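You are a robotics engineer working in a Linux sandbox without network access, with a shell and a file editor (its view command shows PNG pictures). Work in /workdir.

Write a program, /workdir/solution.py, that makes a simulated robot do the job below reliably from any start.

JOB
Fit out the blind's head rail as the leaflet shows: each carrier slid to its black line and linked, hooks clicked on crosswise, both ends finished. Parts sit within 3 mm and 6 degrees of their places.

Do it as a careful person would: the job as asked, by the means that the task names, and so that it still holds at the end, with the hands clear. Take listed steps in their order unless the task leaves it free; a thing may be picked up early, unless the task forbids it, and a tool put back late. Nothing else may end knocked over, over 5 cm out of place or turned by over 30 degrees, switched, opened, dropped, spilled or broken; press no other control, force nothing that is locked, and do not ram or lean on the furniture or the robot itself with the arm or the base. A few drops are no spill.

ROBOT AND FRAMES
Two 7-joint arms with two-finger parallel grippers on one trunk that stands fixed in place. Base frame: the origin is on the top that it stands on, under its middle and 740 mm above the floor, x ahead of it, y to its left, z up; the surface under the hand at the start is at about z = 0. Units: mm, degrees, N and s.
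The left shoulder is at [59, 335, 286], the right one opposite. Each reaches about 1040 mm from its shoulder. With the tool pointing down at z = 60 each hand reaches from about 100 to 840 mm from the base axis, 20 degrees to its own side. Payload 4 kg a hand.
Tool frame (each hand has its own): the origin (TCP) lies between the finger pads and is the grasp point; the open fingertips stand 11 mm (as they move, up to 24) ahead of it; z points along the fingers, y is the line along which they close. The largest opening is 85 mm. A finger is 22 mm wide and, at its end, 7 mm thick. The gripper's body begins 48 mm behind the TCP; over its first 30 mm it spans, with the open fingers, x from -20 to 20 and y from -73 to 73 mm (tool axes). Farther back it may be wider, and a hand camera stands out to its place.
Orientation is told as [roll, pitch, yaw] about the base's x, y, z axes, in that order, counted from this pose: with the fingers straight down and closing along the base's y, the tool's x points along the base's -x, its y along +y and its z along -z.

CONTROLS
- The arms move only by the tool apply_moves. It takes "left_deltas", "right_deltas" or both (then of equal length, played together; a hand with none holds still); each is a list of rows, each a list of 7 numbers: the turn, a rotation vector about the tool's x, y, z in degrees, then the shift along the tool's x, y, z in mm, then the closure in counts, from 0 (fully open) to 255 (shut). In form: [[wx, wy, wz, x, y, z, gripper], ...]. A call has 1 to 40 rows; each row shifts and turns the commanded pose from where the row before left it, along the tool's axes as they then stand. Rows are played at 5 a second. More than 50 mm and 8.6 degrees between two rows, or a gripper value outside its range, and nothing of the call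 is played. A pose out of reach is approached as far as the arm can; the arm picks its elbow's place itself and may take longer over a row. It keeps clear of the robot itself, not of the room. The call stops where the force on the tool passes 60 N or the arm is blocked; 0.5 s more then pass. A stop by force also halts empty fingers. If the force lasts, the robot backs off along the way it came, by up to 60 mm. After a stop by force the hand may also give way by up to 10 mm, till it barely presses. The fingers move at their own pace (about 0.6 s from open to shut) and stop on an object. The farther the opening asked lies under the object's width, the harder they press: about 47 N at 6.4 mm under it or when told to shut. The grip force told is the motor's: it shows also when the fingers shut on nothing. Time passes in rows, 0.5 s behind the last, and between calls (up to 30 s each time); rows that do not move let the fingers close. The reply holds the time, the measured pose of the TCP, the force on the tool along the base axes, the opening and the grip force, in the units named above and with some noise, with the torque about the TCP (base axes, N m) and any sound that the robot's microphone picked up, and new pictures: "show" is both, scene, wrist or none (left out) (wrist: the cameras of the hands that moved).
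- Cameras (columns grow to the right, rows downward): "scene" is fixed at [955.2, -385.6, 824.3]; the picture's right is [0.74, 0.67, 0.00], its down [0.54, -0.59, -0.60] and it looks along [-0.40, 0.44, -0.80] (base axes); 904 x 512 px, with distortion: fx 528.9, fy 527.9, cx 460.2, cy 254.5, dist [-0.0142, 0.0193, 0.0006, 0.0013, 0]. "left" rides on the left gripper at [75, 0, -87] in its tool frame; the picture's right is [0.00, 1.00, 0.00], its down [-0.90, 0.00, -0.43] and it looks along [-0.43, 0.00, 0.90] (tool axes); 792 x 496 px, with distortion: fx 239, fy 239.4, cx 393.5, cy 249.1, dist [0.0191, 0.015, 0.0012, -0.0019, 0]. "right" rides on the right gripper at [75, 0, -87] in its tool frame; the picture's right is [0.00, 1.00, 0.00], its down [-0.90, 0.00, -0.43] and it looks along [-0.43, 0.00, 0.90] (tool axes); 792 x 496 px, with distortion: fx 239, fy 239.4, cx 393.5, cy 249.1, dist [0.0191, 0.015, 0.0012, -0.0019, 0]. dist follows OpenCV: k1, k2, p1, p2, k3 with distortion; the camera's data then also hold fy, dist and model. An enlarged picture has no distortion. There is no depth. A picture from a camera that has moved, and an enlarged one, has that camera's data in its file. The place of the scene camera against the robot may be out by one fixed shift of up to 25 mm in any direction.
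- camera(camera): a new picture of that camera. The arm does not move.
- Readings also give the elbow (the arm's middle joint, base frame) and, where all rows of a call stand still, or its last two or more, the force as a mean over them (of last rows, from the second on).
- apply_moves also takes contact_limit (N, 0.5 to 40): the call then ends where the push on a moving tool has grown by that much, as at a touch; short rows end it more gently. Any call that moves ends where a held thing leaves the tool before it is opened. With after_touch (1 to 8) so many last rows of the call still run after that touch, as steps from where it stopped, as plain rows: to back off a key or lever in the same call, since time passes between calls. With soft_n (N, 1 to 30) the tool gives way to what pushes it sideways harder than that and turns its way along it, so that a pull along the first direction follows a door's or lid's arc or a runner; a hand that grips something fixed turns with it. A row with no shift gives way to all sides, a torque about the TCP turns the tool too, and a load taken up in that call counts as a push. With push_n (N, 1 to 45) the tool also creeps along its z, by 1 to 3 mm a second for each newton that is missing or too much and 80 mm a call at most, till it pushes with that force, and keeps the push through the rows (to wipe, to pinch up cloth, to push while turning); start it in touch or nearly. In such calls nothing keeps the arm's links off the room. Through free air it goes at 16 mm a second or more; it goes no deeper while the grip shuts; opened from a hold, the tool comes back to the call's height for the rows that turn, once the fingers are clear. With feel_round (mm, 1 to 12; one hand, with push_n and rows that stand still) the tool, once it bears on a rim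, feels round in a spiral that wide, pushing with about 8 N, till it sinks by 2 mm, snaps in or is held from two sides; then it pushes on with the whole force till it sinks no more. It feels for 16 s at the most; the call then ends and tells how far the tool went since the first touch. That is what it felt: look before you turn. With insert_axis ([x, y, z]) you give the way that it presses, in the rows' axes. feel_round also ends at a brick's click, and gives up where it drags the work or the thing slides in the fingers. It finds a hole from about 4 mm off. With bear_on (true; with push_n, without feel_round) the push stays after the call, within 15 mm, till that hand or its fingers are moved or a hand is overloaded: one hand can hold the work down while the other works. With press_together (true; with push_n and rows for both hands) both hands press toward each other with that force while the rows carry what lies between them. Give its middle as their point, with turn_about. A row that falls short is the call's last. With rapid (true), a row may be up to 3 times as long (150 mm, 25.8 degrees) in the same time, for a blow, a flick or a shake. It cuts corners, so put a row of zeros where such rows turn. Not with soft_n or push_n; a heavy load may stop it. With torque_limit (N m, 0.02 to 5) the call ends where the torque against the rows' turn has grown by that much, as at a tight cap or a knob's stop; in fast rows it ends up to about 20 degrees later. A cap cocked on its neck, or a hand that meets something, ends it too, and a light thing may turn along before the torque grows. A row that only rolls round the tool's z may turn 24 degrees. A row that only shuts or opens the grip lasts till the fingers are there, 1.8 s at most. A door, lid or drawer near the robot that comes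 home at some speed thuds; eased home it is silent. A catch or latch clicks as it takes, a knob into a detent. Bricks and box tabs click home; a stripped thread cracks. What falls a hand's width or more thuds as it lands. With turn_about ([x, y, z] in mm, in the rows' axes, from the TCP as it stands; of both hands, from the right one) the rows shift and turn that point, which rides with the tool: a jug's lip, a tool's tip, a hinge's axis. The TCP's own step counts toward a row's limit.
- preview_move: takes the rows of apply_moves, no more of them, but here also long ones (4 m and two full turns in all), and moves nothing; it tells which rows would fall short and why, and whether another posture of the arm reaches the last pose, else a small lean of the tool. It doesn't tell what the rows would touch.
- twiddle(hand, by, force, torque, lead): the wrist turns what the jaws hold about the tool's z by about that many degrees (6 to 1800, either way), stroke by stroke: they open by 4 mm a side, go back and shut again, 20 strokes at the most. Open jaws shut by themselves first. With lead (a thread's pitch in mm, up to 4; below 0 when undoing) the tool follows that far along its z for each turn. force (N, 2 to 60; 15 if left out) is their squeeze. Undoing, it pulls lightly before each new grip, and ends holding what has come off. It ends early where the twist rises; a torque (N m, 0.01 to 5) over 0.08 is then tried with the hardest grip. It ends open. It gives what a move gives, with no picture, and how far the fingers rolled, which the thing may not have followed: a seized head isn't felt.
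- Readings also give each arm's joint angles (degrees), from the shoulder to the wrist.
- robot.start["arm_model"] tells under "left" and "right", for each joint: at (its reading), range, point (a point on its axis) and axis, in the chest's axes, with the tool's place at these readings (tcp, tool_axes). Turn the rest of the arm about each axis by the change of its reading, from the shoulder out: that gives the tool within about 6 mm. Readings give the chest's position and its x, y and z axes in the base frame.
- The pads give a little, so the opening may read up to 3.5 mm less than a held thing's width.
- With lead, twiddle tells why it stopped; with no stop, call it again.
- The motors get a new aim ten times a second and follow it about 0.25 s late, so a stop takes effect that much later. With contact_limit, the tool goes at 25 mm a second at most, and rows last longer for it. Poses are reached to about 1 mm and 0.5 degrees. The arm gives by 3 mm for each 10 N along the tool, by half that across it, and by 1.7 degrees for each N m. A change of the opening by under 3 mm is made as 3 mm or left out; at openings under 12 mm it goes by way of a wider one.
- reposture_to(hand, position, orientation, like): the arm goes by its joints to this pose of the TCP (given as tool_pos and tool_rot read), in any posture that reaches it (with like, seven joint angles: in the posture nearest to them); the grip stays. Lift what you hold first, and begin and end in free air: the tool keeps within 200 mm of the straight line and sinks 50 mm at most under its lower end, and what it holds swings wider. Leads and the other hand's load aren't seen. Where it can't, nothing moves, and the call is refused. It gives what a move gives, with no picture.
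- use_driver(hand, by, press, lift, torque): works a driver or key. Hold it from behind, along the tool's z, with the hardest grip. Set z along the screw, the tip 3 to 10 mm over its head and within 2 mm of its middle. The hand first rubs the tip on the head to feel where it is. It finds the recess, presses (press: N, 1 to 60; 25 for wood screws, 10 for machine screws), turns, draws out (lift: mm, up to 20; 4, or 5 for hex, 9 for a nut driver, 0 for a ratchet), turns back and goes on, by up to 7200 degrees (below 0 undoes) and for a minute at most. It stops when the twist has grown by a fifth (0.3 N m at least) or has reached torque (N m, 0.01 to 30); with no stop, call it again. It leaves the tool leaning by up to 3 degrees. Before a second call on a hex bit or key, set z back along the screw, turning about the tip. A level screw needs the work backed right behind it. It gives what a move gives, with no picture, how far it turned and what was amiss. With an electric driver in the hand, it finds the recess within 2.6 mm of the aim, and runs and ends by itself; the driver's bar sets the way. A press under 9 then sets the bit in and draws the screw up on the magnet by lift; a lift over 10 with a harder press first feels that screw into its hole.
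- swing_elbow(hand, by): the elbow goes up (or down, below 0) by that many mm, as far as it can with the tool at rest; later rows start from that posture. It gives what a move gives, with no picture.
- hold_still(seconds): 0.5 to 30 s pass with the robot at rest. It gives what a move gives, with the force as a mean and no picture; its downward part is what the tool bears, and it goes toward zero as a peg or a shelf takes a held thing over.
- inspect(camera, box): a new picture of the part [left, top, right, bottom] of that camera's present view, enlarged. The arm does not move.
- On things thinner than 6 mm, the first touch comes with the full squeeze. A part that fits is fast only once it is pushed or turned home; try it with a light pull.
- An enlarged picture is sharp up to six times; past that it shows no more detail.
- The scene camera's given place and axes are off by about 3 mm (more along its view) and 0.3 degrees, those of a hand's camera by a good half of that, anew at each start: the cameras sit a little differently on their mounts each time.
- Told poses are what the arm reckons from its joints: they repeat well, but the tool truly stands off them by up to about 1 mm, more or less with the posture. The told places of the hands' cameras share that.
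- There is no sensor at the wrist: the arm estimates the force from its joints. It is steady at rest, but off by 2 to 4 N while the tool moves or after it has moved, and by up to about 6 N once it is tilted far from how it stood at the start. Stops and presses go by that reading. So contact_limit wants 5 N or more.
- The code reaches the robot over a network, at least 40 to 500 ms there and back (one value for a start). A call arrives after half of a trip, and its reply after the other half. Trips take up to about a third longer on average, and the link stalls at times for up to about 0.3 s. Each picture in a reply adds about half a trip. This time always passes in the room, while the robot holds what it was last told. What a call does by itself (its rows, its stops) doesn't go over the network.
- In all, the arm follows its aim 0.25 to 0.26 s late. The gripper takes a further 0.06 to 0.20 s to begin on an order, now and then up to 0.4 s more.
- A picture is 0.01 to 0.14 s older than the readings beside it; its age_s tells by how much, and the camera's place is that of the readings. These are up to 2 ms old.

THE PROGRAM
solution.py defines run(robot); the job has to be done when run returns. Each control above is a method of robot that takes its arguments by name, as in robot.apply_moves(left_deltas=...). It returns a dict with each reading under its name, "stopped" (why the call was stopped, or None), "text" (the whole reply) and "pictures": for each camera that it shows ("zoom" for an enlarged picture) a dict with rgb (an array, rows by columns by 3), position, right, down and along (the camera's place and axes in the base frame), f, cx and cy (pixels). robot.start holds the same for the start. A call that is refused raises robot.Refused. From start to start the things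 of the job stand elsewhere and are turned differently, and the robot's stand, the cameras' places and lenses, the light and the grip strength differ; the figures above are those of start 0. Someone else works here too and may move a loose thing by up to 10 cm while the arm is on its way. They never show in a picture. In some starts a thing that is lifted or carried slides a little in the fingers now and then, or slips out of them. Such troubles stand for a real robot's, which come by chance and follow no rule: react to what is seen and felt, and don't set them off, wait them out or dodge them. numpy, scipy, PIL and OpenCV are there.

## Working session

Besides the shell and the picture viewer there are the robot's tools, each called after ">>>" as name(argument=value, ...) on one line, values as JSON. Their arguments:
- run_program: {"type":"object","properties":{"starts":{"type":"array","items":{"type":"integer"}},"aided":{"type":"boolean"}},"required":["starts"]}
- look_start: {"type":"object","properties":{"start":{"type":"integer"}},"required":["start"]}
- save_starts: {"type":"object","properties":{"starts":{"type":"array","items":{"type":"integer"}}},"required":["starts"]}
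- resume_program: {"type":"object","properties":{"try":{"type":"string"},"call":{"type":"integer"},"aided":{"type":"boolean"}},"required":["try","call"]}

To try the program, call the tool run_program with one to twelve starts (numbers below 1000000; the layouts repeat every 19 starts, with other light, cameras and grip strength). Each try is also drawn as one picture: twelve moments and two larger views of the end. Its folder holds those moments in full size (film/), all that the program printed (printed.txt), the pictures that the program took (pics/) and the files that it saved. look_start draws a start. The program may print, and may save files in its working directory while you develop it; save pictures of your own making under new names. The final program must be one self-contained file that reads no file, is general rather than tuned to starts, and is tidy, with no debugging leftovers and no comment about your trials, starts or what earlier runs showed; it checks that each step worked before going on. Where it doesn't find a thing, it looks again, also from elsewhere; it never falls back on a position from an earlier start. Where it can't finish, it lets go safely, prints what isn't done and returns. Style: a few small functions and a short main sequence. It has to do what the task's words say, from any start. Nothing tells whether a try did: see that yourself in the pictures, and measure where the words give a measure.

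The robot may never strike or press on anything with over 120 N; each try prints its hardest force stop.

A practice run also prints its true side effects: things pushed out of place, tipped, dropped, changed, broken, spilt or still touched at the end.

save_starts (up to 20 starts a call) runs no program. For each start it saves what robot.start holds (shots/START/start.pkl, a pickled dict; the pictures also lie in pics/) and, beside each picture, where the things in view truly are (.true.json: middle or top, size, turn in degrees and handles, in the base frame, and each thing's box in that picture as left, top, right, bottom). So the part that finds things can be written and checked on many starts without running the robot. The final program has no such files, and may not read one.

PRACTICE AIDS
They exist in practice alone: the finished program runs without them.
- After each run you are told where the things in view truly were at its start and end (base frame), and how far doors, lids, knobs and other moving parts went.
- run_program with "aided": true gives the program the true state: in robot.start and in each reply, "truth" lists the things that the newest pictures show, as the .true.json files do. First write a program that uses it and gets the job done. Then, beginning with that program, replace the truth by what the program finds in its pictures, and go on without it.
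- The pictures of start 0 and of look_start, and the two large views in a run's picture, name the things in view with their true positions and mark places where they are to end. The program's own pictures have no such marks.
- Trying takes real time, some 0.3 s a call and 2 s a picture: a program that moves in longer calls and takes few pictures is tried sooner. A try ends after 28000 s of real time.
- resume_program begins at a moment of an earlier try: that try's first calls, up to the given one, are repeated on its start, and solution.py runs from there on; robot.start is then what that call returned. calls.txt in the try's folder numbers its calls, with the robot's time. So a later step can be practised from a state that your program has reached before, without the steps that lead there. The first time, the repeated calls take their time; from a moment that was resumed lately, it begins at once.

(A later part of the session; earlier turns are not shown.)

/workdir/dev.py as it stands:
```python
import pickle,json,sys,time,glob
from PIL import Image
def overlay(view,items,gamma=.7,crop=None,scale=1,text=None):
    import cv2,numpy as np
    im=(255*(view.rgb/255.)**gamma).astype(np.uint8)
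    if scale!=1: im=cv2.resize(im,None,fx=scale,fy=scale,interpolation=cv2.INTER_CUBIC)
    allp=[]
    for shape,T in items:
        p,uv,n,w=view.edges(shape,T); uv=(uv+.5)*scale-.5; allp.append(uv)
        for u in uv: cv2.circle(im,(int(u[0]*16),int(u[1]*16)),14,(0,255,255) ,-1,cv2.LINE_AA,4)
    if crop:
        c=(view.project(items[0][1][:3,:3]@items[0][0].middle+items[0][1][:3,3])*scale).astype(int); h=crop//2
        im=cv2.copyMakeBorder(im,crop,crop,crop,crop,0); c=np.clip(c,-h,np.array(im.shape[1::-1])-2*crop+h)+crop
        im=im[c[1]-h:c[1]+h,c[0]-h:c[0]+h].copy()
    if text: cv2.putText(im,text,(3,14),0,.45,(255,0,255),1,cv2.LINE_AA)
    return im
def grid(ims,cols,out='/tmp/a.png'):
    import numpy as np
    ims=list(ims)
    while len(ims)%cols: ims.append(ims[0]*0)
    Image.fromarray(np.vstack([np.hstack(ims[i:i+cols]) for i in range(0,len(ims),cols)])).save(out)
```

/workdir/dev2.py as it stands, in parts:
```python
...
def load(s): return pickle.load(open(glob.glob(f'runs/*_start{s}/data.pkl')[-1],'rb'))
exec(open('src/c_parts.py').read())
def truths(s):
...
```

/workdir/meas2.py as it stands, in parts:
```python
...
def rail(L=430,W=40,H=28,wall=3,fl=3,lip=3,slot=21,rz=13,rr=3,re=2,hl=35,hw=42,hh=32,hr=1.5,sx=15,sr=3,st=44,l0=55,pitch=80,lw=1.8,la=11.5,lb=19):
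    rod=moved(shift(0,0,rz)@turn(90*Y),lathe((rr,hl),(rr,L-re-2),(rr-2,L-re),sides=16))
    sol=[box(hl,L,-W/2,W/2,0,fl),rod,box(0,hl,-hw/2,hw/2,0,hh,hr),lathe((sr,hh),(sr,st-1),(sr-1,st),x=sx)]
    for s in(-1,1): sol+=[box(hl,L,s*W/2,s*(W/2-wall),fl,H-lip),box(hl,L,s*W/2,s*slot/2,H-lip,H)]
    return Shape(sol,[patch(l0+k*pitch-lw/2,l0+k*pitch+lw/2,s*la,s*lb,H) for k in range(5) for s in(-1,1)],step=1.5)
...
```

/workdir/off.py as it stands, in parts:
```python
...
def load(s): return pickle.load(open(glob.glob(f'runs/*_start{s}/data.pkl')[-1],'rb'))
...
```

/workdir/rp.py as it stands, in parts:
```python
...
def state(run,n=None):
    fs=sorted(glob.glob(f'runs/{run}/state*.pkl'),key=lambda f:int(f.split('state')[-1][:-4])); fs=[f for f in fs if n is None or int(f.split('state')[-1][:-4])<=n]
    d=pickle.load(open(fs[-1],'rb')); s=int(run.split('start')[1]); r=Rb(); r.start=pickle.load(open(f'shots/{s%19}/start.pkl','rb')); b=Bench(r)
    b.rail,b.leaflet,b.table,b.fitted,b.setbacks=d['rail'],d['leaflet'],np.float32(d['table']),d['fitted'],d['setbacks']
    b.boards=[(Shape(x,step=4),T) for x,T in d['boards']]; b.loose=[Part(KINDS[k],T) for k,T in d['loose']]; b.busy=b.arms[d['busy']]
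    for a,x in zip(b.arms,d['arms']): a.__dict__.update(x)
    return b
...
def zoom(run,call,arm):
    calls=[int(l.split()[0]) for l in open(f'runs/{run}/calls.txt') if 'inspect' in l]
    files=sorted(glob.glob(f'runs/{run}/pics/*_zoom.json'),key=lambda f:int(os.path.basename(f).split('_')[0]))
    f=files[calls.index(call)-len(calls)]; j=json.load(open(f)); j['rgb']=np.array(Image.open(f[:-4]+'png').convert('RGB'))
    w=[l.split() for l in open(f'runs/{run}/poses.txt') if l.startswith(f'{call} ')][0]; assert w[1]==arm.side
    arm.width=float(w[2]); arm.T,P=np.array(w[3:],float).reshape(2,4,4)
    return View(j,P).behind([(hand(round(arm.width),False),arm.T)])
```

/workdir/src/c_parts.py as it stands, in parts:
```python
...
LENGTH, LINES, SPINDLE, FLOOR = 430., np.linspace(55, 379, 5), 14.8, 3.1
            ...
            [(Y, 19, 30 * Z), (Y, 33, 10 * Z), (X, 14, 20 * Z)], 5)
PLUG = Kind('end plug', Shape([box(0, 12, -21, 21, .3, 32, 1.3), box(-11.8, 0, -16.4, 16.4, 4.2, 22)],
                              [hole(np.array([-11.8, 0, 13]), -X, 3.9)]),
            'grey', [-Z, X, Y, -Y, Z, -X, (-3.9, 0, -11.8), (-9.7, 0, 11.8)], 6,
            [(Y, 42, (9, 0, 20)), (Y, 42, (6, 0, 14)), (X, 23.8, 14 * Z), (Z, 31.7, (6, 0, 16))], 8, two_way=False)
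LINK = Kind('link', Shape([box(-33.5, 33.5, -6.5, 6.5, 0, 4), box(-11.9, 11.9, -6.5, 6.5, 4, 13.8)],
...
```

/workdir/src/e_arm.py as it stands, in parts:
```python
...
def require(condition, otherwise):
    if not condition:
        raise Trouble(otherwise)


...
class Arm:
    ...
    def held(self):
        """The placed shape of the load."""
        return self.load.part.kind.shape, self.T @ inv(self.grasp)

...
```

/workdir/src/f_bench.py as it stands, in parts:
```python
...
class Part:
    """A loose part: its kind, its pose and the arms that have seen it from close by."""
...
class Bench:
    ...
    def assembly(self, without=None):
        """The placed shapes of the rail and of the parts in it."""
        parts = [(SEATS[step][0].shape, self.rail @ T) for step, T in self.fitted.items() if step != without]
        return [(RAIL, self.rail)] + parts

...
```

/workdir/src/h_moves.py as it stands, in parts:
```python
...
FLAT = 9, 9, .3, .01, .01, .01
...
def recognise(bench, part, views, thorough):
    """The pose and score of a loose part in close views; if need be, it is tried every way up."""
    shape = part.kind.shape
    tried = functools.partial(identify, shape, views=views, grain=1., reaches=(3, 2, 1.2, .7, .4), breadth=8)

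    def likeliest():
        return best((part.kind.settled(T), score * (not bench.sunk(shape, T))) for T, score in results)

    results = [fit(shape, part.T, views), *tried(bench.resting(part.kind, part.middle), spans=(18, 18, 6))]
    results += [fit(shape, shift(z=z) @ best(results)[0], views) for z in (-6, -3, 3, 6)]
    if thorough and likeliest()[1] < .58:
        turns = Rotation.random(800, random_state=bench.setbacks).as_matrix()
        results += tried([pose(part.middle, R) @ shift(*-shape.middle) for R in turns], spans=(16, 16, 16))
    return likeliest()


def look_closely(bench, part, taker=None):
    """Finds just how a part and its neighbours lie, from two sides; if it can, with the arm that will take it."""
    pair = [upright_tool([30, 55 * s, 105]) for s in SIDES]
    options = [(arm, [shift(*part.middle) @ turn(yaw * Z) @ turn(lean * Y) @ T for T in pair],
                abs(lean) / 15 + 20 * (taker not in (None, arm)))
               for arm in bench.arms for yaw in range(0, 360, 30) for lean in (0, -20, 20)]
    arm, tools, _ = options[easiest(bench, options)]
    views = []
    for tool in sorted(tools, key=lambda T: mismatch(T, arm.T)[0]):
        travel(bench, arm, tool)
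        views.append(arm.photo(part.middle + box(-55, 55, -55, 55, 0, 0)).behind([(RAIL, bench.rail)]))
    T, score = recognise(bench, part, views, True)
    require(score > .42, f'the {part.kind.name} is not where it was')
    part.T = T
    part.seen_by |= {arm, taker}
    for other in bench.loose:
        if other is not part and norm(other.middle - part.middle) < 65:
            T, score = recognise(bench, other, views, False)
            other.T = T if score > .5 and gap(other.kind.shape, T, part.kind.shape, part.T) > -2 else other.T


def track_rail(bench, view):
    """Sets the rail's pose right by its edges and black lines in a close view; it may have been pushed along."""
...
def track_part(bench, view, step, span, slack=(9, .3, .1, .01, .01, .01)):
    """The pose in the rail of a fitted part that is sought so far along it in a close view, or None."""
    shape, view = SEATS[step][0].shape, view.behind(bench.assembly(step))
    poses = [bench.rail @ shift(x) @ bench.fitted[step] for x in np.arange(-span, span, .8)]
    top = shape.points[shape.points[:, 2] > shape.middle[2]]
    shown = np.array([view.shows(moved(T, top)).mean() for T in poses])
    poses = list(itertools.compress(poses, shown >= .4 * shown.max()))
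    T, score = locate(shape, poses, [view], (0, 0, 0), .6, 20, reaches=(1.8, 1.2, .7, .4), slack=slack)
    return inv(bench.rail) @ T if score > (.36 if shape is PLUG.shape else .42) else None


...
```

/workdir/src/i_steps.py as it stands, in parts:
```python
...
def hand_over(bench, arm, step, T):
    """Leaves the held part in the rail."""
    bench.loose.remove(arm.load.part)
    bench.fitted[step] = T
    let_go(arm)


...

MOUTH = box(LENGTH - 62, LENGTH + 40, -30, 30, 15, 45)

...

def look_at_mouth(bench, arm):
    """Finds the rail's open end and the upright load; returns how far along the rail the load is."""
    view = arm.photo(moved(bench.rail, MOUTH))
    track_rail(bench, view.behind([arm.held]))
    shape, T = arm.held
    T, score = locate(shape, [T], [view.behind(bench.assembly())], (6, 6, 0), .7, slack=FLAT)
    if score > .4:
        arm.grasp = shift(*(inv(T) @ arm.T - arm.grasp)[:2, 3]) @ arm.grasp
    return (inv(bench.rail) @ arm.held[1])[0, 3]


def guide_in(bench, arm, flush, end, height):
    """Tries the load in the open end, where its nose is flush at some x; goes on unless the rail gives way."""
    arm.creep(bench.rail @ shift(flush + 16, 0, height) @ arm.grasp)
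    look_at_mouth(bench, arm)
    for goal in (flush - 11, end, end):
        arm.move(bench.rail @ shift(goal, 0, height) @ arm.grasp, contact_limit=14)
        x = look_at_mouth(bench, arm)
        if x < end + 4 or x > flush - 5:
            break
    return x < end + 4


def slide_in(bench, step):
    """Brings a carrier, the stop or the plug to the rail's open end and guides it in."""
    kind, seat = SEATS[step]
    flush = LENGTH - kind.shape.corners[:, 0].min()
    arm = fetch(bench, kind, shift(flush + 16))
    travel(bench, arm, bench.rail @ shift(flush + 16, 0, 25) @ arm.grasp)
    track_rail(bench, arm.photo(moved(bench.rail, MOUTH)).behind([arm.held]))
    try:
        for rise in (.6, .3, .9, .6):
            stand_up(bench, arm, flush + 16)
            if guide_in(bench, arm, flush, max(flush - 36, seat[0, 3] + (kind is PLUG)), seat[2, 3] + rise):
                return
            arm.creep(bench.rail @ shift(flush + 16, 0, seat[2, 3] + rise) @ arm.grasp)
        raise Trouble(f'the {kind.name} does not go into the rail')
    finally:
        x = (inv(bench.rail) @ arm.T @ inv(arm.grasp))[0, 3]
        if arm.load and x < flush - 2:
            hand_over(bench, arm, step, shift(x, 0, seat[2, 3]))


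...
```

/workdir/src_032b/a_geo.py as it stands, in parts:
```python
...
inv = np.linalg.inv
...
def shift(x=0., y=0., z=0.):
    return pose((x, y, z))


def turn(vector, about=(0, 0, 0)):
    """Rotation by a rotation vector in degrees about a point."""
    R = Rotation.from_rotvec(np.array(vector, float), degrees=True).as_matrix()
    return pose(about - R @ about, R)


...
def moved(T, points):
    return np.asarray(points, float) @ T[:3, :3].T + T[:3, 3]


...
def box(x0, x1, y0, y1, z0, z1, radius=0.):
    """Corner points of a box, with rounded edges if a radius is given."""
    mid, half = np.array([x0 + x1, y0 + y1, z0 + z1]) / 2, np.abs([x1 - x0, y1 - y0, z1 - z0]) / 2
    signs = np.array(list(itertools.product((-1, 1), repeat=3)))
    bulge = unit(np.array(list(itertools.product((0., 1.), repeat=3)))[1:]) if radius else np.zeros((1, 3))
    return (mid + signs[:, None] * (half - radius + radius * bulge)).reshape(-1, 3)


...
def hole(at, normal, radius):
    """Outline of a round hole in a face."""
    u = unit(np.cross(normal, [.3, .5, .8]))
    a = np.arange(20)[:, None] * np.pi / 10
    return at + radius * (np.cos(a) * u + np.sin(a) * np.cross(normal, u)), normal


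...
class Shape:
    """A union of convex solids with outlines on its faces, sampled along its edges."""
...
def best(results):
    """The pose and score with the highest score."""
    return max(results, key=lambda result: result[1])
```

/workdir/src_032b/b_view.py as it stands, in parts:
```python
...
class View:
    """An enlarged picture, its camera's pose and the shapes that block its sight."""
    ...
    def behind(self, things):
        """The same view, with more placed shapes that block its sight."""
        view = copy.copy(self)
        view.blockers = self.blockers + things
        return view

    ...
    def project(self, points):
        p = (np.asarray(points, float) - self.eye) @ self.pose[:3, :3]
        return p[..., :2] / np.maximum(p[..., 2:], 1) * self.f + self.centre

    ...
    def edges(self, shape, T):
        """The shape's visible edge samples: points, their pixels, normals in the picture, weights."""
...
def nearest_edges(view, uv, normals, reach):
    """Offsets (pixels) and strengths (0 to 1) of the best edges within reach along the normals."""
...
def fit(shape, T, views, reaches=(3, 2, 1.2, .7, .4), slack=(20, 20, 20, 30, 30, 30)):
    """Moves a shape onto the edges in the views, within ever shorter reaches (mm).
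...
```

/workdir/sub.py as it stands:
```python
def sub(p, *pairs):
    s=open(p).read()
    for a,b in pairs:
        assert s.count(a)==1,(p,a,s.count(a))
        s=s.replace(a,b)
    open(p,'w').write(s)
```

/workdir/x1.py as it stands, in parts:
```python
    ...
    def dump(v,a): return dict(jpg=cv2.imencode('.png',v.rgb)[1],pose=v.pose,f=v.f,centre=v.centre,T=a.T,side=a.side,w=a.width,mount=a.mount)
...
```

View /tmp/m.png

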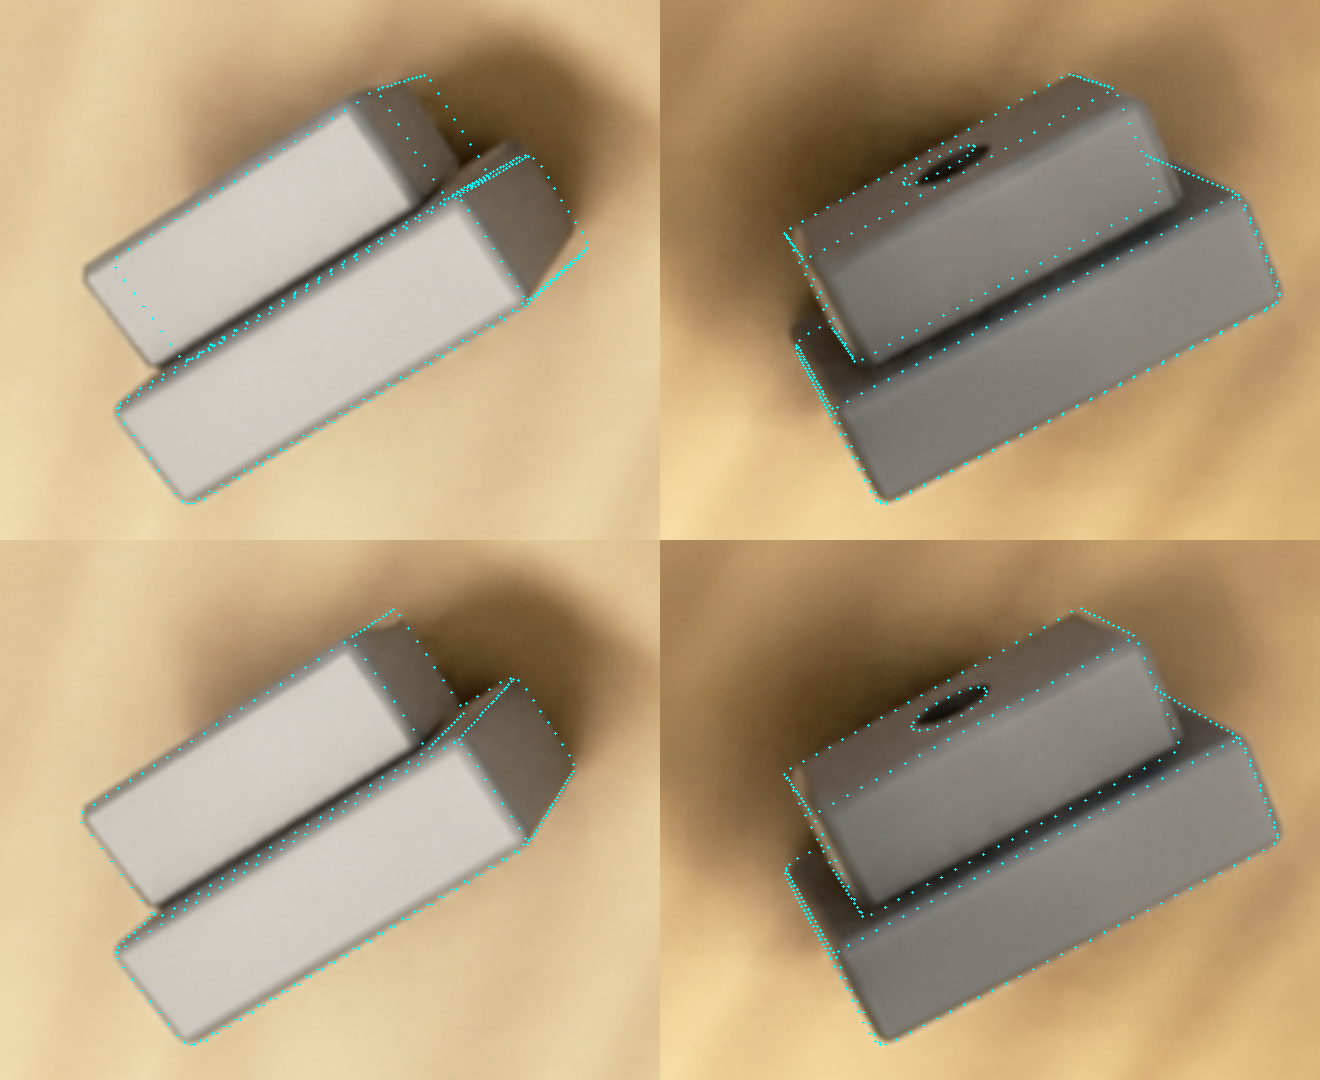

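```bash
cd /workdir; cat > t15.py <<'E'
"""collect plug close looks with their poses"""
from rp import *
import re
out=[]
for run in sorted(glob.glob('runs/03[25]*'))[int(sys.argv[1])::2]:
    run=run[5:]; P=[(int(l.split()[0]),l.split()[1]) for l in open(f'runs/{run}/poses.txt')]
    for l in open(f'runs/{run}/log.txt'):
        m=re.match(r'\[(\d+)\]\s+seen end plug ([\d.]+) \[(.*?)\] was \[(.*?)\] tilt (\d+)',l)
        if not m: continue
        call=int(m.group(1)); b=state(run,call); two=[p for p in P if p[0]<=call][-2:]
        try: views=[zoom(run,c,b.arms[s=='right']) for c,s in two]
        except Exception as e: continue
        part=Part(PLUG,shift(*np.array(m.group(4).split(),float)-PLUG.shape.middle))
        T,sc=recognise(b,part,views,True)
        if (run,call)==('035_start188',290): T,sc=fit(PLUG.shape,T@turn(180*X,PLUG.shape.middle),views)
        out.append((run,call,T,[(dict(rgb=v.rgb,f=v.f,cx=v.centre[0],cy=v.centre[1]),v.pose) for v in views]))
pickle.dump(out,open(f'/tmp/plugs{sys.argv[1]}.pkl','wb'))
E
(python3 t15.py 0 & python3 t15.py 1; wait)
cat > t16.py <<'E'
from off import *
D=[(r,c,T,[View(*v) for v in vs]) for i in (0,1) for r,c,T,vs in pickle.load(open(f'/tmp/plugs{i}.pkl','rb'))]
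def model(p):
    return Shape([box(0,p['x1'],-p['hy'],p['hy'],p['z0'],p['z1'],p['r']),box(-p['nx'],3,-p['ny'],p['ny'],p['n0'],p['n1'],p['nr'])],[hole(np.array([-p['nx'],0,p['hz']]),-X,p['hr'])])
def ev(p,flip=False):
    s=model(p); return np.array([fit(s,T@turn(180*X,s.middle) if flip else T,vs,(3,2,1.2,.7,.4) if flip else (1.2,.7,.4))[1] for r,c,T,vs in D])
if __name__=='__main__':
    p=dict(x1=12,hy=21,z0=.3,z1=32,r=1.3,nx=11.8,ny=16.4,n0=4.2,n1=22,nr=0,hz=13,hr=3.9)
    s=ev(p); print(s.mean(),(s-ev(p,1)).round(2))
    p.update(nr=1.3,nx=12,ny=16.5,n0=4,n1=22.3); cur=ev(p).mean(); print(cur)
    for step in (.4,.3,.2):
        for k in p:
            for d in (step,-step):
                ok=False
                while True:
                    q=dict(p); q[k]=round(q[k]+d,2); v=ev(q).mean()
                    if v>cur+.0007: p,cur,ok=q,v,True
                    else: break
                if ok: break
        print(round(cur,3),p,flush=True)
    s=ev(p); print(s.round(2),(s-ev(p,1)).round(2))
E
time python3 t16.py
```

```text
0.6883427110966035 [ 0.11  0.11  0.15  0.14  0.05  0.1   0.25  0.09  0.13  0.1   0.11  0.11  0.15 -0.    0.01  0.17  0.11  0.11  0.09  0.19  0.    0.12  0.03  0.17  0.09  0.13  0.11  0.1
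  0.09  0.19]
0.6978175062521327
0.704 {'x1': 12, 'hy': 21, 'z0': 0.3, 'z1': 32, 'r': 1.3, 'nx': 12, 'ny': 16.5, 'n0': 3.6, 'n1': 22.7, 'nr': 1.3, 'hz': 12.6, 'hr': 3.9}
0.704 {'x1': 12, 'hy': 21, 'z0': 0.3, 'z1': 32, 'r': 1.3, 'nx': 12, 'ny': 16.5, 'n0': 3.6, 'n1': 22.7, 'nr': 1.3, 'hz': 12.6, 'hr': 3.9}
0.706 {'x1': 12, 'hy': 21, 'z0': 0.3, 'z1': 32.2, 'r': 1.3, 'nx': 12, 'ny': 16.5, 'n0': 3.6, 'n1': 22.9, 'nr': 1.3, 'hz': 12.6, 'hr': 3.9}
[0.73 0.65 0.76 0.81 0.63 0.69 0.72 0.76 0.62 0.71 0.68 0.69 0.76 0.85 0.62 0.7  0.68 0.72 0.75 0.76 0.57 0.69 0.64 0.72 0.63 0.74 0.7  0.7  0.76 0.74] [ 0.14  0.09  0.19  0.19  0.13  0.14  0.22  0.09  0.12  0.16  0.14  0.17  0.28 -0.    0.03  0.19  0.16  0.15  0.14  0.2   0.08  0.2   0.05  0.2   0.11  0.24  0.17  0.13
  0.14  0.21]
real	0m30.514s
user	0m30.091s
sys	0m0.314s
```

```bash
cd /workdir; cat > t17.py <<'E'
from t16 import *
p={'x1': 12, 'hy': 21, 'z0': 0.3, 'z1': 32.1, 'r': 1.3, 'nx': 12, 'ny': 16.5, 'n0': 3.6, 'n1': 22.8, 'nr': 1.3, 'hz': 12.8, 'hr': 3.9}
s=model(p)
A=[fit(s,T,vs) [0] for r,c,T,vs in D]; B=[fit(s,T@turn(180*X,s.middle),vs)[0] for r,c,T,vs in D]
for reach in (2,1.2,.7,.4):
    a=np.array([fit(s,T,d[3],(reach,))[1] for T,d in zip(A,D)]); b=np.array([fit(s,T,d[3],(reach,))[1] for T,d in zip(B,D)])
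    print(reach,a.mean().round(2),(a-b).round(2))
print([(r[9:],c) for r,c,_,_ in D])
ims=[]
for i in (14,22,20):
  row=[]
  for v in D[i][3]:
    W=A[i]; c=v.project(moved(W,s.middle)).astype(int); k=3
    im=cv2.resize((255*(v.rgb/255.)**.7).astype(np.uint8),None,fx=k,fy=k,interpolation=cv2.INTER_CUBIC)
    pts,uv,nn,w=v.edges(s,W); off,st=nearest_edges(v,uv,nn,1.5)
    for u,o,t in zip(uv,off,st): cv2.circle(im,(int((u[0]+.33)*k),int((u[1]+.33)*k)),2,(0,255,0) if t*np.exp(-(o/1.5)**2)>.5 else (255,0,0),-1)
    row.append(im[(c[1]-85)*k:(c[1]+85)*k,(c[0]-110)*k:(c[0]+110)*k])
  ims.append(np.hstack(row))
Image.fromarray(np.vstack(ims)).save('/tmp/m.png')
E
python3 t17.py
```

```text
2 0.88 [ 0.1   0.08  0.09  0.1   0.05  0.1   0.09  0.06  0.11  0.1   0.12  0.11  0.11 -0.    0.07  0.17  0.09  0.1   0.07  0.07  0.04  0.1   0.05  0.13  0.09  0.07  0.12  0.09
  0.09  0.09]
1.2 0.88 [ 0.13  0.11  0.14  0.15  0.09  0.14  0.14  0.08  0.11  0.16  0.15  0.18  0.19 -0.    0.08  0.2   0.15  0.12  0.1   0.12  0.05  0.14  0.05  0.18  0.12  0.11  0.16  0.12
  0.1   0.14]
0.7 0.81 [0.14 0.12 0.17 0.18 0.09 0.15 0.19 0.1  0.12 0.17 0.16 0.21 0.25 0.   0.07 0.2  0.16 0.15 0.13 0.17 0.06 0.18 0.05 0.2  0.12 0.22 0.18 0.13 0.13 0.18]
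0.4 0.71 [0.13 0.09 0.2  0.18 0.09 0.14 0.21 0.09 0.11 0.15 0.14 0.21 0.27 0.01 0.04 0.16 0.17 0.15 0.14 0.2  0.08 0.2  0.04 0.2  0.12 0.22 0.14 0.13 0.15 0.21]
[('163', 406), ('163', 421), ('165', 320), ('167', 301), ('167', 316), ('171', 288), ('171', 302), ('159', 297), ('159', 311), ('176', 316), ('176', 330), ('181', 288), ('181', 302), ('188', 275), ('188', 290), ('164', 296), ('164', 310), ('166', 290), ('170', 318), ('170', 332), ('173', 292), ('172', 287), ('172', 301), ('178', 293), ('178', 307), ('178', 380), ('178', 394), ('187', 308), ('189', 355), ('189', 369)]
```

View /tmp/m.png

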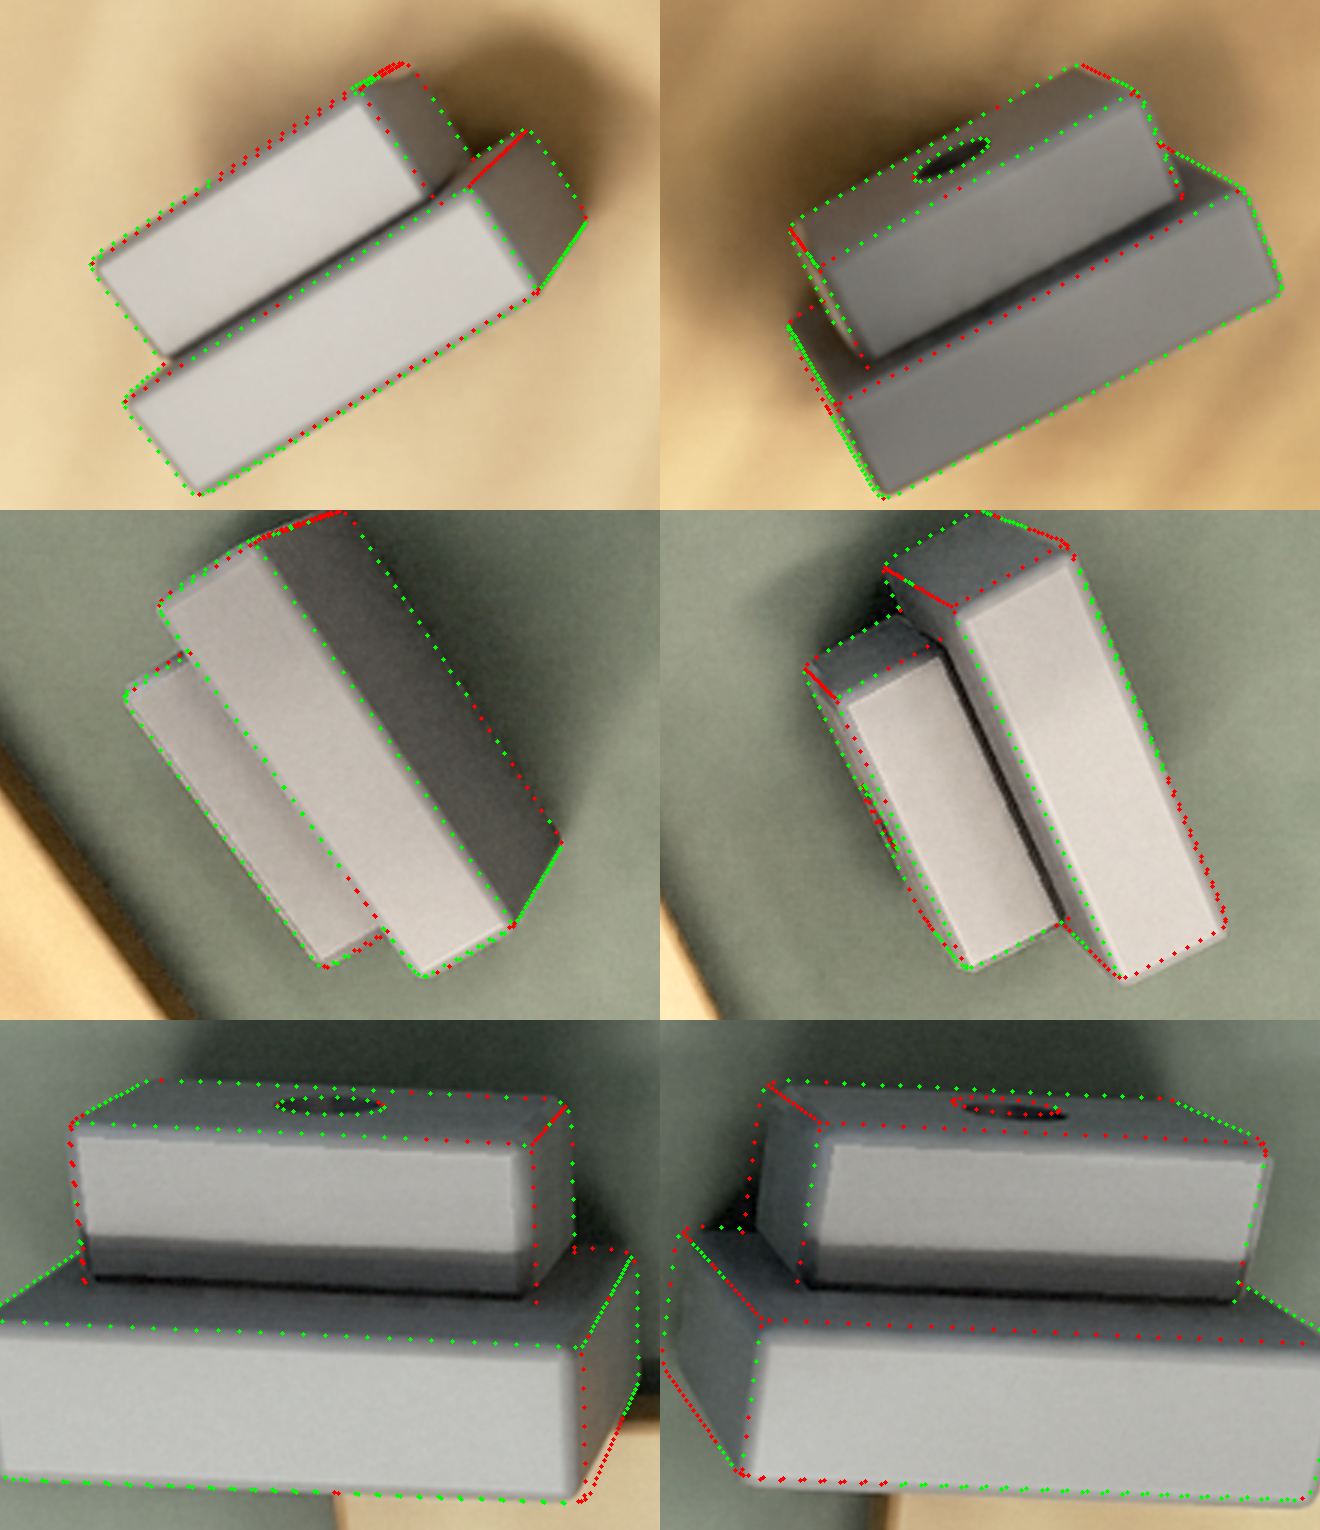

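```bash
cd /workdir; cat > t17.py <<'E'
from t16 import *
for xe,r in ((3,1.3),(0,1.3),(.5,1.3),(0,1.),(0,1.6)):
    s=Shape([box(0,12,-21,21,.2,32.1,r),box(-12,xe,-16.5,16.5,3.6,22.8,r)],[hole(np.array([-12,0,12.9]),-X,3.9)])
    a=np.array([fit(s,T,vs)[1] for r_,c,T,vs in D]); b=np.array([fit(s,T@turn(180*X,s.middle),vs)[1] for r_,c,T,vs in D])
    print(xe,r,a.mean().round(3),a.min().round(2),(a-b).mean().round(3),np.sort(a-b)[:7].round(2),(a-b)[14].round(2))
E
python3 t17.py
```

```text
3 1.3 0.705 0.58 0.146 [-0.    0.03  0.05  0.08  0.09  0.09  0.09] 0.03
0 1.3 0.702 0.54 0.171 [-0.    0.07  0.08  0.1   0.1   0.13  0.14] 0.07
0.5 1.3 0.704 0.58 0.147 [-0.    0.03  0.05  0.08  0.09  0.1   0.1 ] 0.03
0 1.0 0.696 0.51 0.171 [-0.    0.03  0.07  0.08  0.12  0.12  0.14] 0.03
0 1.6 0.685 0.54 0.152 [-0.    0.06  0.08  0.08  0.09  0.1   0.11] 0.08
```

```bash
cd /workdir; rm -rf src_035; cp -r src src_035; python3 - <<'E'
from sub import sub
sub('src/c_parts.py',("""Shape([box(0, 12, -21, 21, .3, 32, 1.3), box(-11.8, 0, -16.4, 16.4, 4.2, 22)],
                              [hole(np.array([-11.8, 0, 13]), -X, 3.9)]),""","""Shape([box(0, 12, -21, 21, .2, 32.1, 1.3), box(-12, 0, -16.5, 16.5, 3.6, 22.8, 1.3)],
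                              [hole(np.array([-12, 0, 13]), -X, 3.9)]),"""),
("(-3.9, 0, -11.8), (-9.7, 0, 11.8)]","(-3.4, 0, -12), (-9.3, 0, 12)]"),
("(X, 23.8, 14 * Z), (Z, 31.7, (6, 0, 16))]","(X, 24, 14 * Z), (Z, 31.9, (6, 0, 16.1))]"))
sub('src/h_moves.py',("""    results += [fit(shape, shift(z=z) @ best(results)[0], views) for z in (-6, -3, 3, 6)]
""","""    results += [fit(shape, shift(z=z) @ best(results)[0], views) for z in (-6, -3, 3, 6)]
    results.append(fit(shape, best(results)[0] @ turn(180 * X, shape.middle), views))
"""))
E
cat > t18.py <<'E'
"""replay find_slider views of the plug at several spans"""
from rp import *
import re
_loc=locate; S=[]
def locate(shape,*a,**k):
    r=_loc(shape,*a,**k)
    if shape is PLUG.shape: S.append((round(float(r[1]),2),round(float((inv(B[0].rail)@r[0])[0,3]-430),1)))
    return r
B=[0]
for run in sorted(glob.glob('runs/03[25]*'))[int(sys.argv[1])::2]:
    run=run[5:]; P={int(l.split()[0]):l.split()[1] for l in open(f'runs/{run}/poses.txt')}; mode=None; n=0
    for l in open(f'runs/{run}/log.txt'):
        if 'PUSH_HOME 6' in l: mode=1
        elif re.match(r'\[\d+\] (PUT|TRUE|SURV)',l): mode=0
        m=re.match(r'\[(\d+)\]\s+fit plug ([\d.]+)',l)
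        if m and mode and n<4:
            call=int(m.group(1)); b=B[0]=state(run,call); n+=1
            if run[:3]=='032' and 6 not in b.fitted and last: continue
            last=6 not in b.fitted
            b.fitted.setdefault(6,shift(431))
            try: v=zoom(run,call,b.arms[P[call]=='right'])
            except Exception: continue
            S.clear()
            try:
                track_rail(b,v)
                for span in (8,24,62): track_part(b,v,6,span)
                print(run,call,m.group(2),S,flush=True)
            except Trouble as e: print(run,call,e)
        if 'PUT_IN 6' in l: last=False
E
(python3 t18.py 0 > o0.txt 2>&1 & python3 t18.py 1 > o1.txt 2>&1; wait); cat o0.txt o1.txt
```

```text
032_start163 442 0.47 []
032_start165 341 0.49 []
032_start167 337 0.44 []
032_start171 323 0.43 []
032_start171 835 0.53 []
032_start171 839 the lines on the rail do not show
035_start159 332 0.68 []
035_start159 337 0.69 []
035_start159 730 0.67 []
035_start159 735 0.63 []
035_start176 351 0.52 []
035_start176 356 0.56 []
035_start176 774 0.65 []
035_start176 779 0.58 []
035_start181 323 0.64 []
035_start181 328 0.61 []
035_start181 761 0.57 []
035_start181 766 0.57 []
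035_start188 333 0.45 []
035_start188 362 0.42 []
035_start188 391 0.43 []
035_start188 420 0.44 []
032_start164 331 0.48 []
032_start164 861 0.53 []
032_start164 865 0.6 []
032_start166 311 0.46 []
032_start166 813 0.46 []
032_start166 817 0.46 []
032_start170 353 0.52 []
032_start170 812 0.43 []
032_start173 313 0.47 []
035_start172 322 0.55 []
035_start172 327 0.56 []
035_start172 763 0.57 []
035_start172 768 0.6 []
035_start178 415 0.61 []
035_start178 420 0.65 []
035_start178 811 0.69 []
035_start178 816 0.61 []
035_start187 330 0.58 []
035_start187 335 0.63 []
035_start187 835 0.62 []
035_start187 840 0.61 []
035_start189 390 0.56 []
035_start189 395 0.51 []
035_start189 881 0.58 []
035_start189 886 0.56 []
```

```bash
cd /workdir; sed -i "s/^B=\[0\]/B=[0]; track_part.__globals__['locate']=locate/; s/runs\/03\[25\]\*/runs\/035*/" t18.py; (python3 t18.py 0 > o0.txt 2>&1 & python3 t18.py 1 > o1.txt 2>&1; wait); cat o0.txt o1.txt | cut -c10-
```

```text
159 332 0.68 [(0.67, 0.9), (0.67, 0.9), (0.67, 0.9)]
159 337 0.69 [(0.59, -0.2), (0.59, -0.2), (0.59, -0.2)]
159 730 0.67 [(0.66, 0.0), (0.66, 0.0), (0.66, 0.0)]
159 735 0.63 [(0.65, -0.5), (0.65, -0.5), (0.65, -0.5)]
176 351 0.52 [(0.54, 1.4), (0.54, 1.4), (0.54, 1.4)]
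176 356 0.56 [(0.54, -0.1), (0.56, -11.3), (0.56, -11.3)]
176 774 0.65 [(0.69, -0.3), (0.69, -0.3), (0.69, -0.3)]
176 779 0.58 [(0.59, -0.0), (0.59, -0.0), (0.59, -0.0)]
181 323 0.64 [(0.68, 0.7), (0.68, 0.7), (0.68, 0.6)]
181 328 0.61 [(0.64, -0.6), (0.64, -0.6), (0.64, -0.6)]
181 761 0.57 [(0.61, -0.7), (0.61, -0.7), (0.61, -0.7)]
181 766 0.57 [(0.62, -0.6), (0.62, -0.6), (0.62, -0.6)]
188 333 0.45 [(0.46, 2.6), (0.46, 13.9), (0.46, 13.9)]
188 362 0.42 [(0.43, -2.3), (0.43, -2.3), (0.43, -2.3)]
188 391 0.43 [(0.42, 4.7), (0.44, -10.7), (0.44, -10.7)]
188 420 0.44 [(0.42, 6.0), (0.42, 6.0), (0.42, 6.0)]
172 322 0.55 [(0.6, 1.0), (0.6, 1.0), (0.6, 1.0)]
172 327 0.56 [(0.6, -0.7), (0.6, -0.7), (0.6, -0.7)]
172 763 0.57 [(0.61, -0.3), (0.61, -0.3), (0.6, -0.3)]
172 768 0.6 [(0.64, -0.7), (0.64, -0.7), (0.64, -0.7)]
178 415 0.61 [(0.67, 1.5), (0.67, 1.5), (0.67, 1.5)]
178 420 0.65 [(0.64, -0.4), (0.64, -0.4), (0.64, -0.4)]
178 811 0.69 [(0.72, -0.0), (0.72, -0.0), (0.72, -0.0)]
178 816 0.61 [(0.66, -0.3), (0.66, -0.3), (0.66, -0.3)]
187 330 0.58 [(0.59, 1.9), (0.59, 1.9), (0.59, 2.0)]
187 335 0.63 [(0.61, -0.1), (0.61, -0.1), (0.61, -0.1)]
187 835 0.62 [(0.58, 0.1), (0.58, 0.1), (0.58, 0.0)]
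187 840 0.61 [(0.55, 0.1), (0.55, 0.1), (0.55, 0.1)]
189 390 0.56 [(0.61, 1.1), (0.61, 1.1), (0.61, 1.1)]
189 395 0.51 [(0.54, -0.5), (0.54, -0.5), (0.54, -0.5)]
189 881 0.58 [(0.6, -0.2), (0.6, -0.2), (0.6, -0.2)]
189 886 0.56 [(0.57, -0.1), (0.57, -0.1), (0.57, -0.1)]
```

```bash
cd /workdir; cat > t19.py <<'E'
"""replay first looks at the mouth with the plug: upright and flipped"""
from rp import *
import re
for run in sorted(glob.glob('runs/03[25]*'))[int(sys.argv[1])::2]:
    run=run[5:]; P={int(l.split()[0]):l.split()[1] for l in open(f'runs/{run}/poses.txt')}; mode=0
    for l in open(f'runs/{run}/log.txt'):
        if 'STAND_UP' in l: mode=1
        m=re.match(r'\[(\d+)\]\s+fit (plug|stop|carrier) ([\d.]+).*in rail \[(.*?)\]',l)
        if m and mode:
            mode=0
            if m.group(2)!='plug': continue
            call=int(m.group(1)); b=state(run,call); at=np.array(m.group(4).split(),float)
            try: v=zoom(run,call,b.arms[P[call]=='right'])
            except Exception: continue
            T=b.rail@shift(*at); track_rail(b,v.behind([(PLUG.shape,T)])); T=b.rail@shift(at[0],0,at[2]); out=[]
            for U in (T,T@turn(180*X,PLUG.shape.middle)):
                U,s=locate(PLUG.shape,[U],[v.behind(b.assembly())],(6,6,0),.7,slack=FLAT); out.append((round(float(s),2),(inv(b.rail)@U)[:2,3].round(1).tolist()))
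            print(run,call,m.group(3),at,out,flush=True)
E
(python3 t19.py 0 > o0.txt 2>&1 & python3 t19.py 1 > o1.txt 2>&1; wait); cat o0.txt o1.txt | cut -c10-
```

```text
163 434 0.52 [456.6  -0.1  -0. ] [(0.62, [456.3, -0.2]), (0.39, [452.8, 0.6])]
165 333 0.61 [456.9   0.3  -0. ] [(0.56, [456.4, 0.2]), (0.37, [453.1, -0.5])]
167 329 0.65 [456.8  -0.1   0.8] [(0.59, [456.5, -0.2]), (0.36, [452.9, -1.2])]
171 315 0.52 [457.   -0.1   0.9] [(0.52, [456.9, -0.1]), (0.33, [453.3, 0.8])]
159 324 0.54 [457.    0.4   1. ] [(0.54, [456.7, 0.3]), (0.29, [456.0, 1.5])]
176 343 0.56 [457.1  -0.3   0.9] [(0.55, [456.8, -0.3]), (0.4, [453.0, -1.1])]
181 315 0.56 [457.2  -0.4   1. ] [(0.56, [457.1, -0.4]), (0.39, [453.5, -1.3])]
188 303 0.37 [459.9  -2.    0. ] [(0.34, [456.6, -0.5]), (0.56, [456.7, -1.1])]
164 323 0.62 [456.8  -0.7   1. ] [(0.63, [456.4, -0.7]), (0.35, [452.6, -1.7])]
166 303 0.63 [456.5   0.7  -0. ] [(0.55, [456.1, 0.6]), (0.38, [452.8, 1.2])]
170 345 0.63 [457.4   0.2   1.1] [(0.56, [457.1, 0.1]), (0.37, [453.6, -0.8])]
173 305 0.6 [458.   0.  -0.] [(0.6, [457.8, -0.0]), (0.36, [454.3, -0.9])]
172 314 0.58 [457.  -0.  -0.] [(0.63, [456.7, 0.3]), (0.36, [453.3, -0.5])]
178 320 0.14 [457.6   0.9   0. ] [(0.16, [458.2, 3.9]), (0.19, [459.6, 4.0])]
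178 330 0.18 [455.9   0.6  -0. ] [(0.43, [447.2, 0.9]), (0.19, [459.1, 4.6])]
178 338 0.15 [458.4   0.    0.9] [(0.23, [458.4, 3.6]), (0.21, [461.5, 5.0])]
178 346 0.15 [457.5  -0.2  -0. ] [(0.18, [455.4, -0.9]), (0.17, [458.7, -3.9])]
178 407 0.56 [455.9   1.2   0. ] [(0.6, [455.9, -0.1]), (0.28, [452.6, 0.8])]
187 321 0.59 [456.8  -0.4   1.1] [(0.61, [456.5, -0.4]), (0.38, [453.2, -2.0])]
189 382 0.56 [457.6   0.2   0.7] [(0.56, [457.1, 0.3]), (0.31, [453.4, 1.2])]
```

```bash
cd /workdir; python3 - <<'E'
from sub import sub
sub('src/i_steps.py',("MOUTH = box(LENGTH - 62,","MOUTH = box(LENGTH - 74,"),
('''    """Finds the rail's open end and the upright load; returns how far along the rail the load is."""''','''    """Finds the rail's open end and the load; returns how well the picture bears out that the load is upright."""'''),
("""    return (inv(bench.rail) @ arm.held[1])[0, 3]

""",'''    return score


def along(bench, arm):
    """How far along the rail the load is."""
    return (inv(bench.rail) @ arm.T @ inv(arm.grasp))[0, 3]

'''),
("""    look_at_mouth(bench, arm)
    for goal in""","""    require(look_at_mouth(bench, arm) > .45 - .02 * bench.tries, 'the part is not upright')
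    for goal in"""),
("""        x = look_at_mouth(bench, arm)
        if x < end + 4 or x > flush - 5:
            break
    return x < end + 4
""","""        look_at_mouth(bench, arm)
        if not end + 4 <= along(bench, arm) <= flush - 5:
            break
    return along(bench, arm) < end + 4
"""),
("""        x = (inv(bench.rail) @ arm.T @ inv(arm.grasp))[0, 3]
        if arm.load and x < flush - 2:
            hand_over(bench, arm, step, shift(x, 0, seat[2, 3]))""","""        if arm.load and along(bench, arm) < flush - 2:
            hand_over(bench, arm, step, shift(along(bench, arm), 0, seat[2, 3]))"""))
sub('src/h_moves.py',("score > (.36 if shape is PLUG.shape else .42)","score > .42"))
E
python3 lg.py 035_start181 420 436 | cut -c1-150; grep -h -c SWING runs/035*/log.txt; grep -h -E 'STOP' runs/035*/log.txt | grep -v 'changed by' | cut -c1-200
```

```text
[420] l [512.3 -176.2 112] e [0.6 0.4 0.5] 0.1 F [2.6 0.3 -1.2] w 27.9 p [697 80 11] 
[422] l [416.1 -231.8 112.3] e [-0.3 -0.2 0.3] 0.1 F [1.9 0.4 -1.6] w 27.9 p [684 77 2] 
[423] l [416.5 -231.5 111.8] e [0.1 0.1 0.3] 0.1 F [1.9 0.5 -1.6] w 27.9 p [684 76 2] 
[424] seen link 0.71 [479.3 -230.2 6.5] was [479.1 -230.1 6.5] tilt 90 low 0.0 
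[424] neighbour hook 0.7 [528.2 -216.3 24] was [528.7 -215.4 24.7] tilt 0 low 7.5 
[424] neighbour hook 0.69 [451.9 -290 8.3] was [451.7 -288.9 8.4] tilt 109 low 0.0 
[424] plan link [479.3 -230.2 6.5] left cost 6.9 w 23.8 tilt 30 -> [590 160 8] 60 crowd 0.0 0.7s 
[425] fingers 32.8 32.9 [2 0.4 -1.6] 
[426] l [447.2 -230.5 112] e [0.1 0 0] 0.5 F [2.3 0 -1.8] w 32.9 p [619 53 93] 
[427] l [447.6 -230.4 55.1] e [0.5 0.1 -0.1] 0.4 F [1.5 -0.6 0.9] w 32.9 p [613 48 88] 
[428] l [462.5 -231 29.3] e [0.4 -0.6 0.1] 0.1 F [1.5 -0.3 0] w 32.9 p [620 47 87] 
[429] fingers 0 23.9 [1.4 -0.6 0.7] 
[430] l [579.3 133.9 157.2] e [0.6 -6.4 13.2] 2.7 F [-0.5 2 -3.3] w 23.9 p [574 80 -136] J[82 80 84 81 -24 63 -79] elbow [129.9, -79.9, 348.9] STOP th
[430] TROUBLE put_on the left arm was stopped in row 38 (left hand): the arm was blocked (forearm on something outside); the commanded pose is now the
[430] MAKE_SAFE 
[431] l [579.6 133.7 335.3] e [0.3 -0.2 0.3] 0.1 F [1.4 1.6 -2.2] w 23.9 p [612 93 -118] J[81 66 92 71 -14 75 -71] elbow [135.2, -49.8, 450.9] 
[432] UNWIND 
[434] fingers 10 9.9 [1.6 -0.2 -0.7] 
[434] TROUBLE make_safe the left hand lost its part 
[434] MAKE_SAFE 
[434] SURVEY 
[435] l [582.4 196.4 335.5] e [-0.4 0.6 0.5] 0.3 F [1.5 -0.8 -1.7] w 9.9 p [648 90 -15] 
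[436] fingers 85.2 85.2 [1.4 -0.8 -1.8] 
2
1
2
1
1
2
0
0
[430]          l [579.3 133.9 157.2] e [ 0.6 -6.4 13.2] 2.7 F [-0.5  2.  -3.3] w 23.9 p [ 574   80 -136] J[ 82  80  84  81 -24  63 -79] elbow [129.9, -79.9, 348.9] STOP the arm was blocked (forearm on
```

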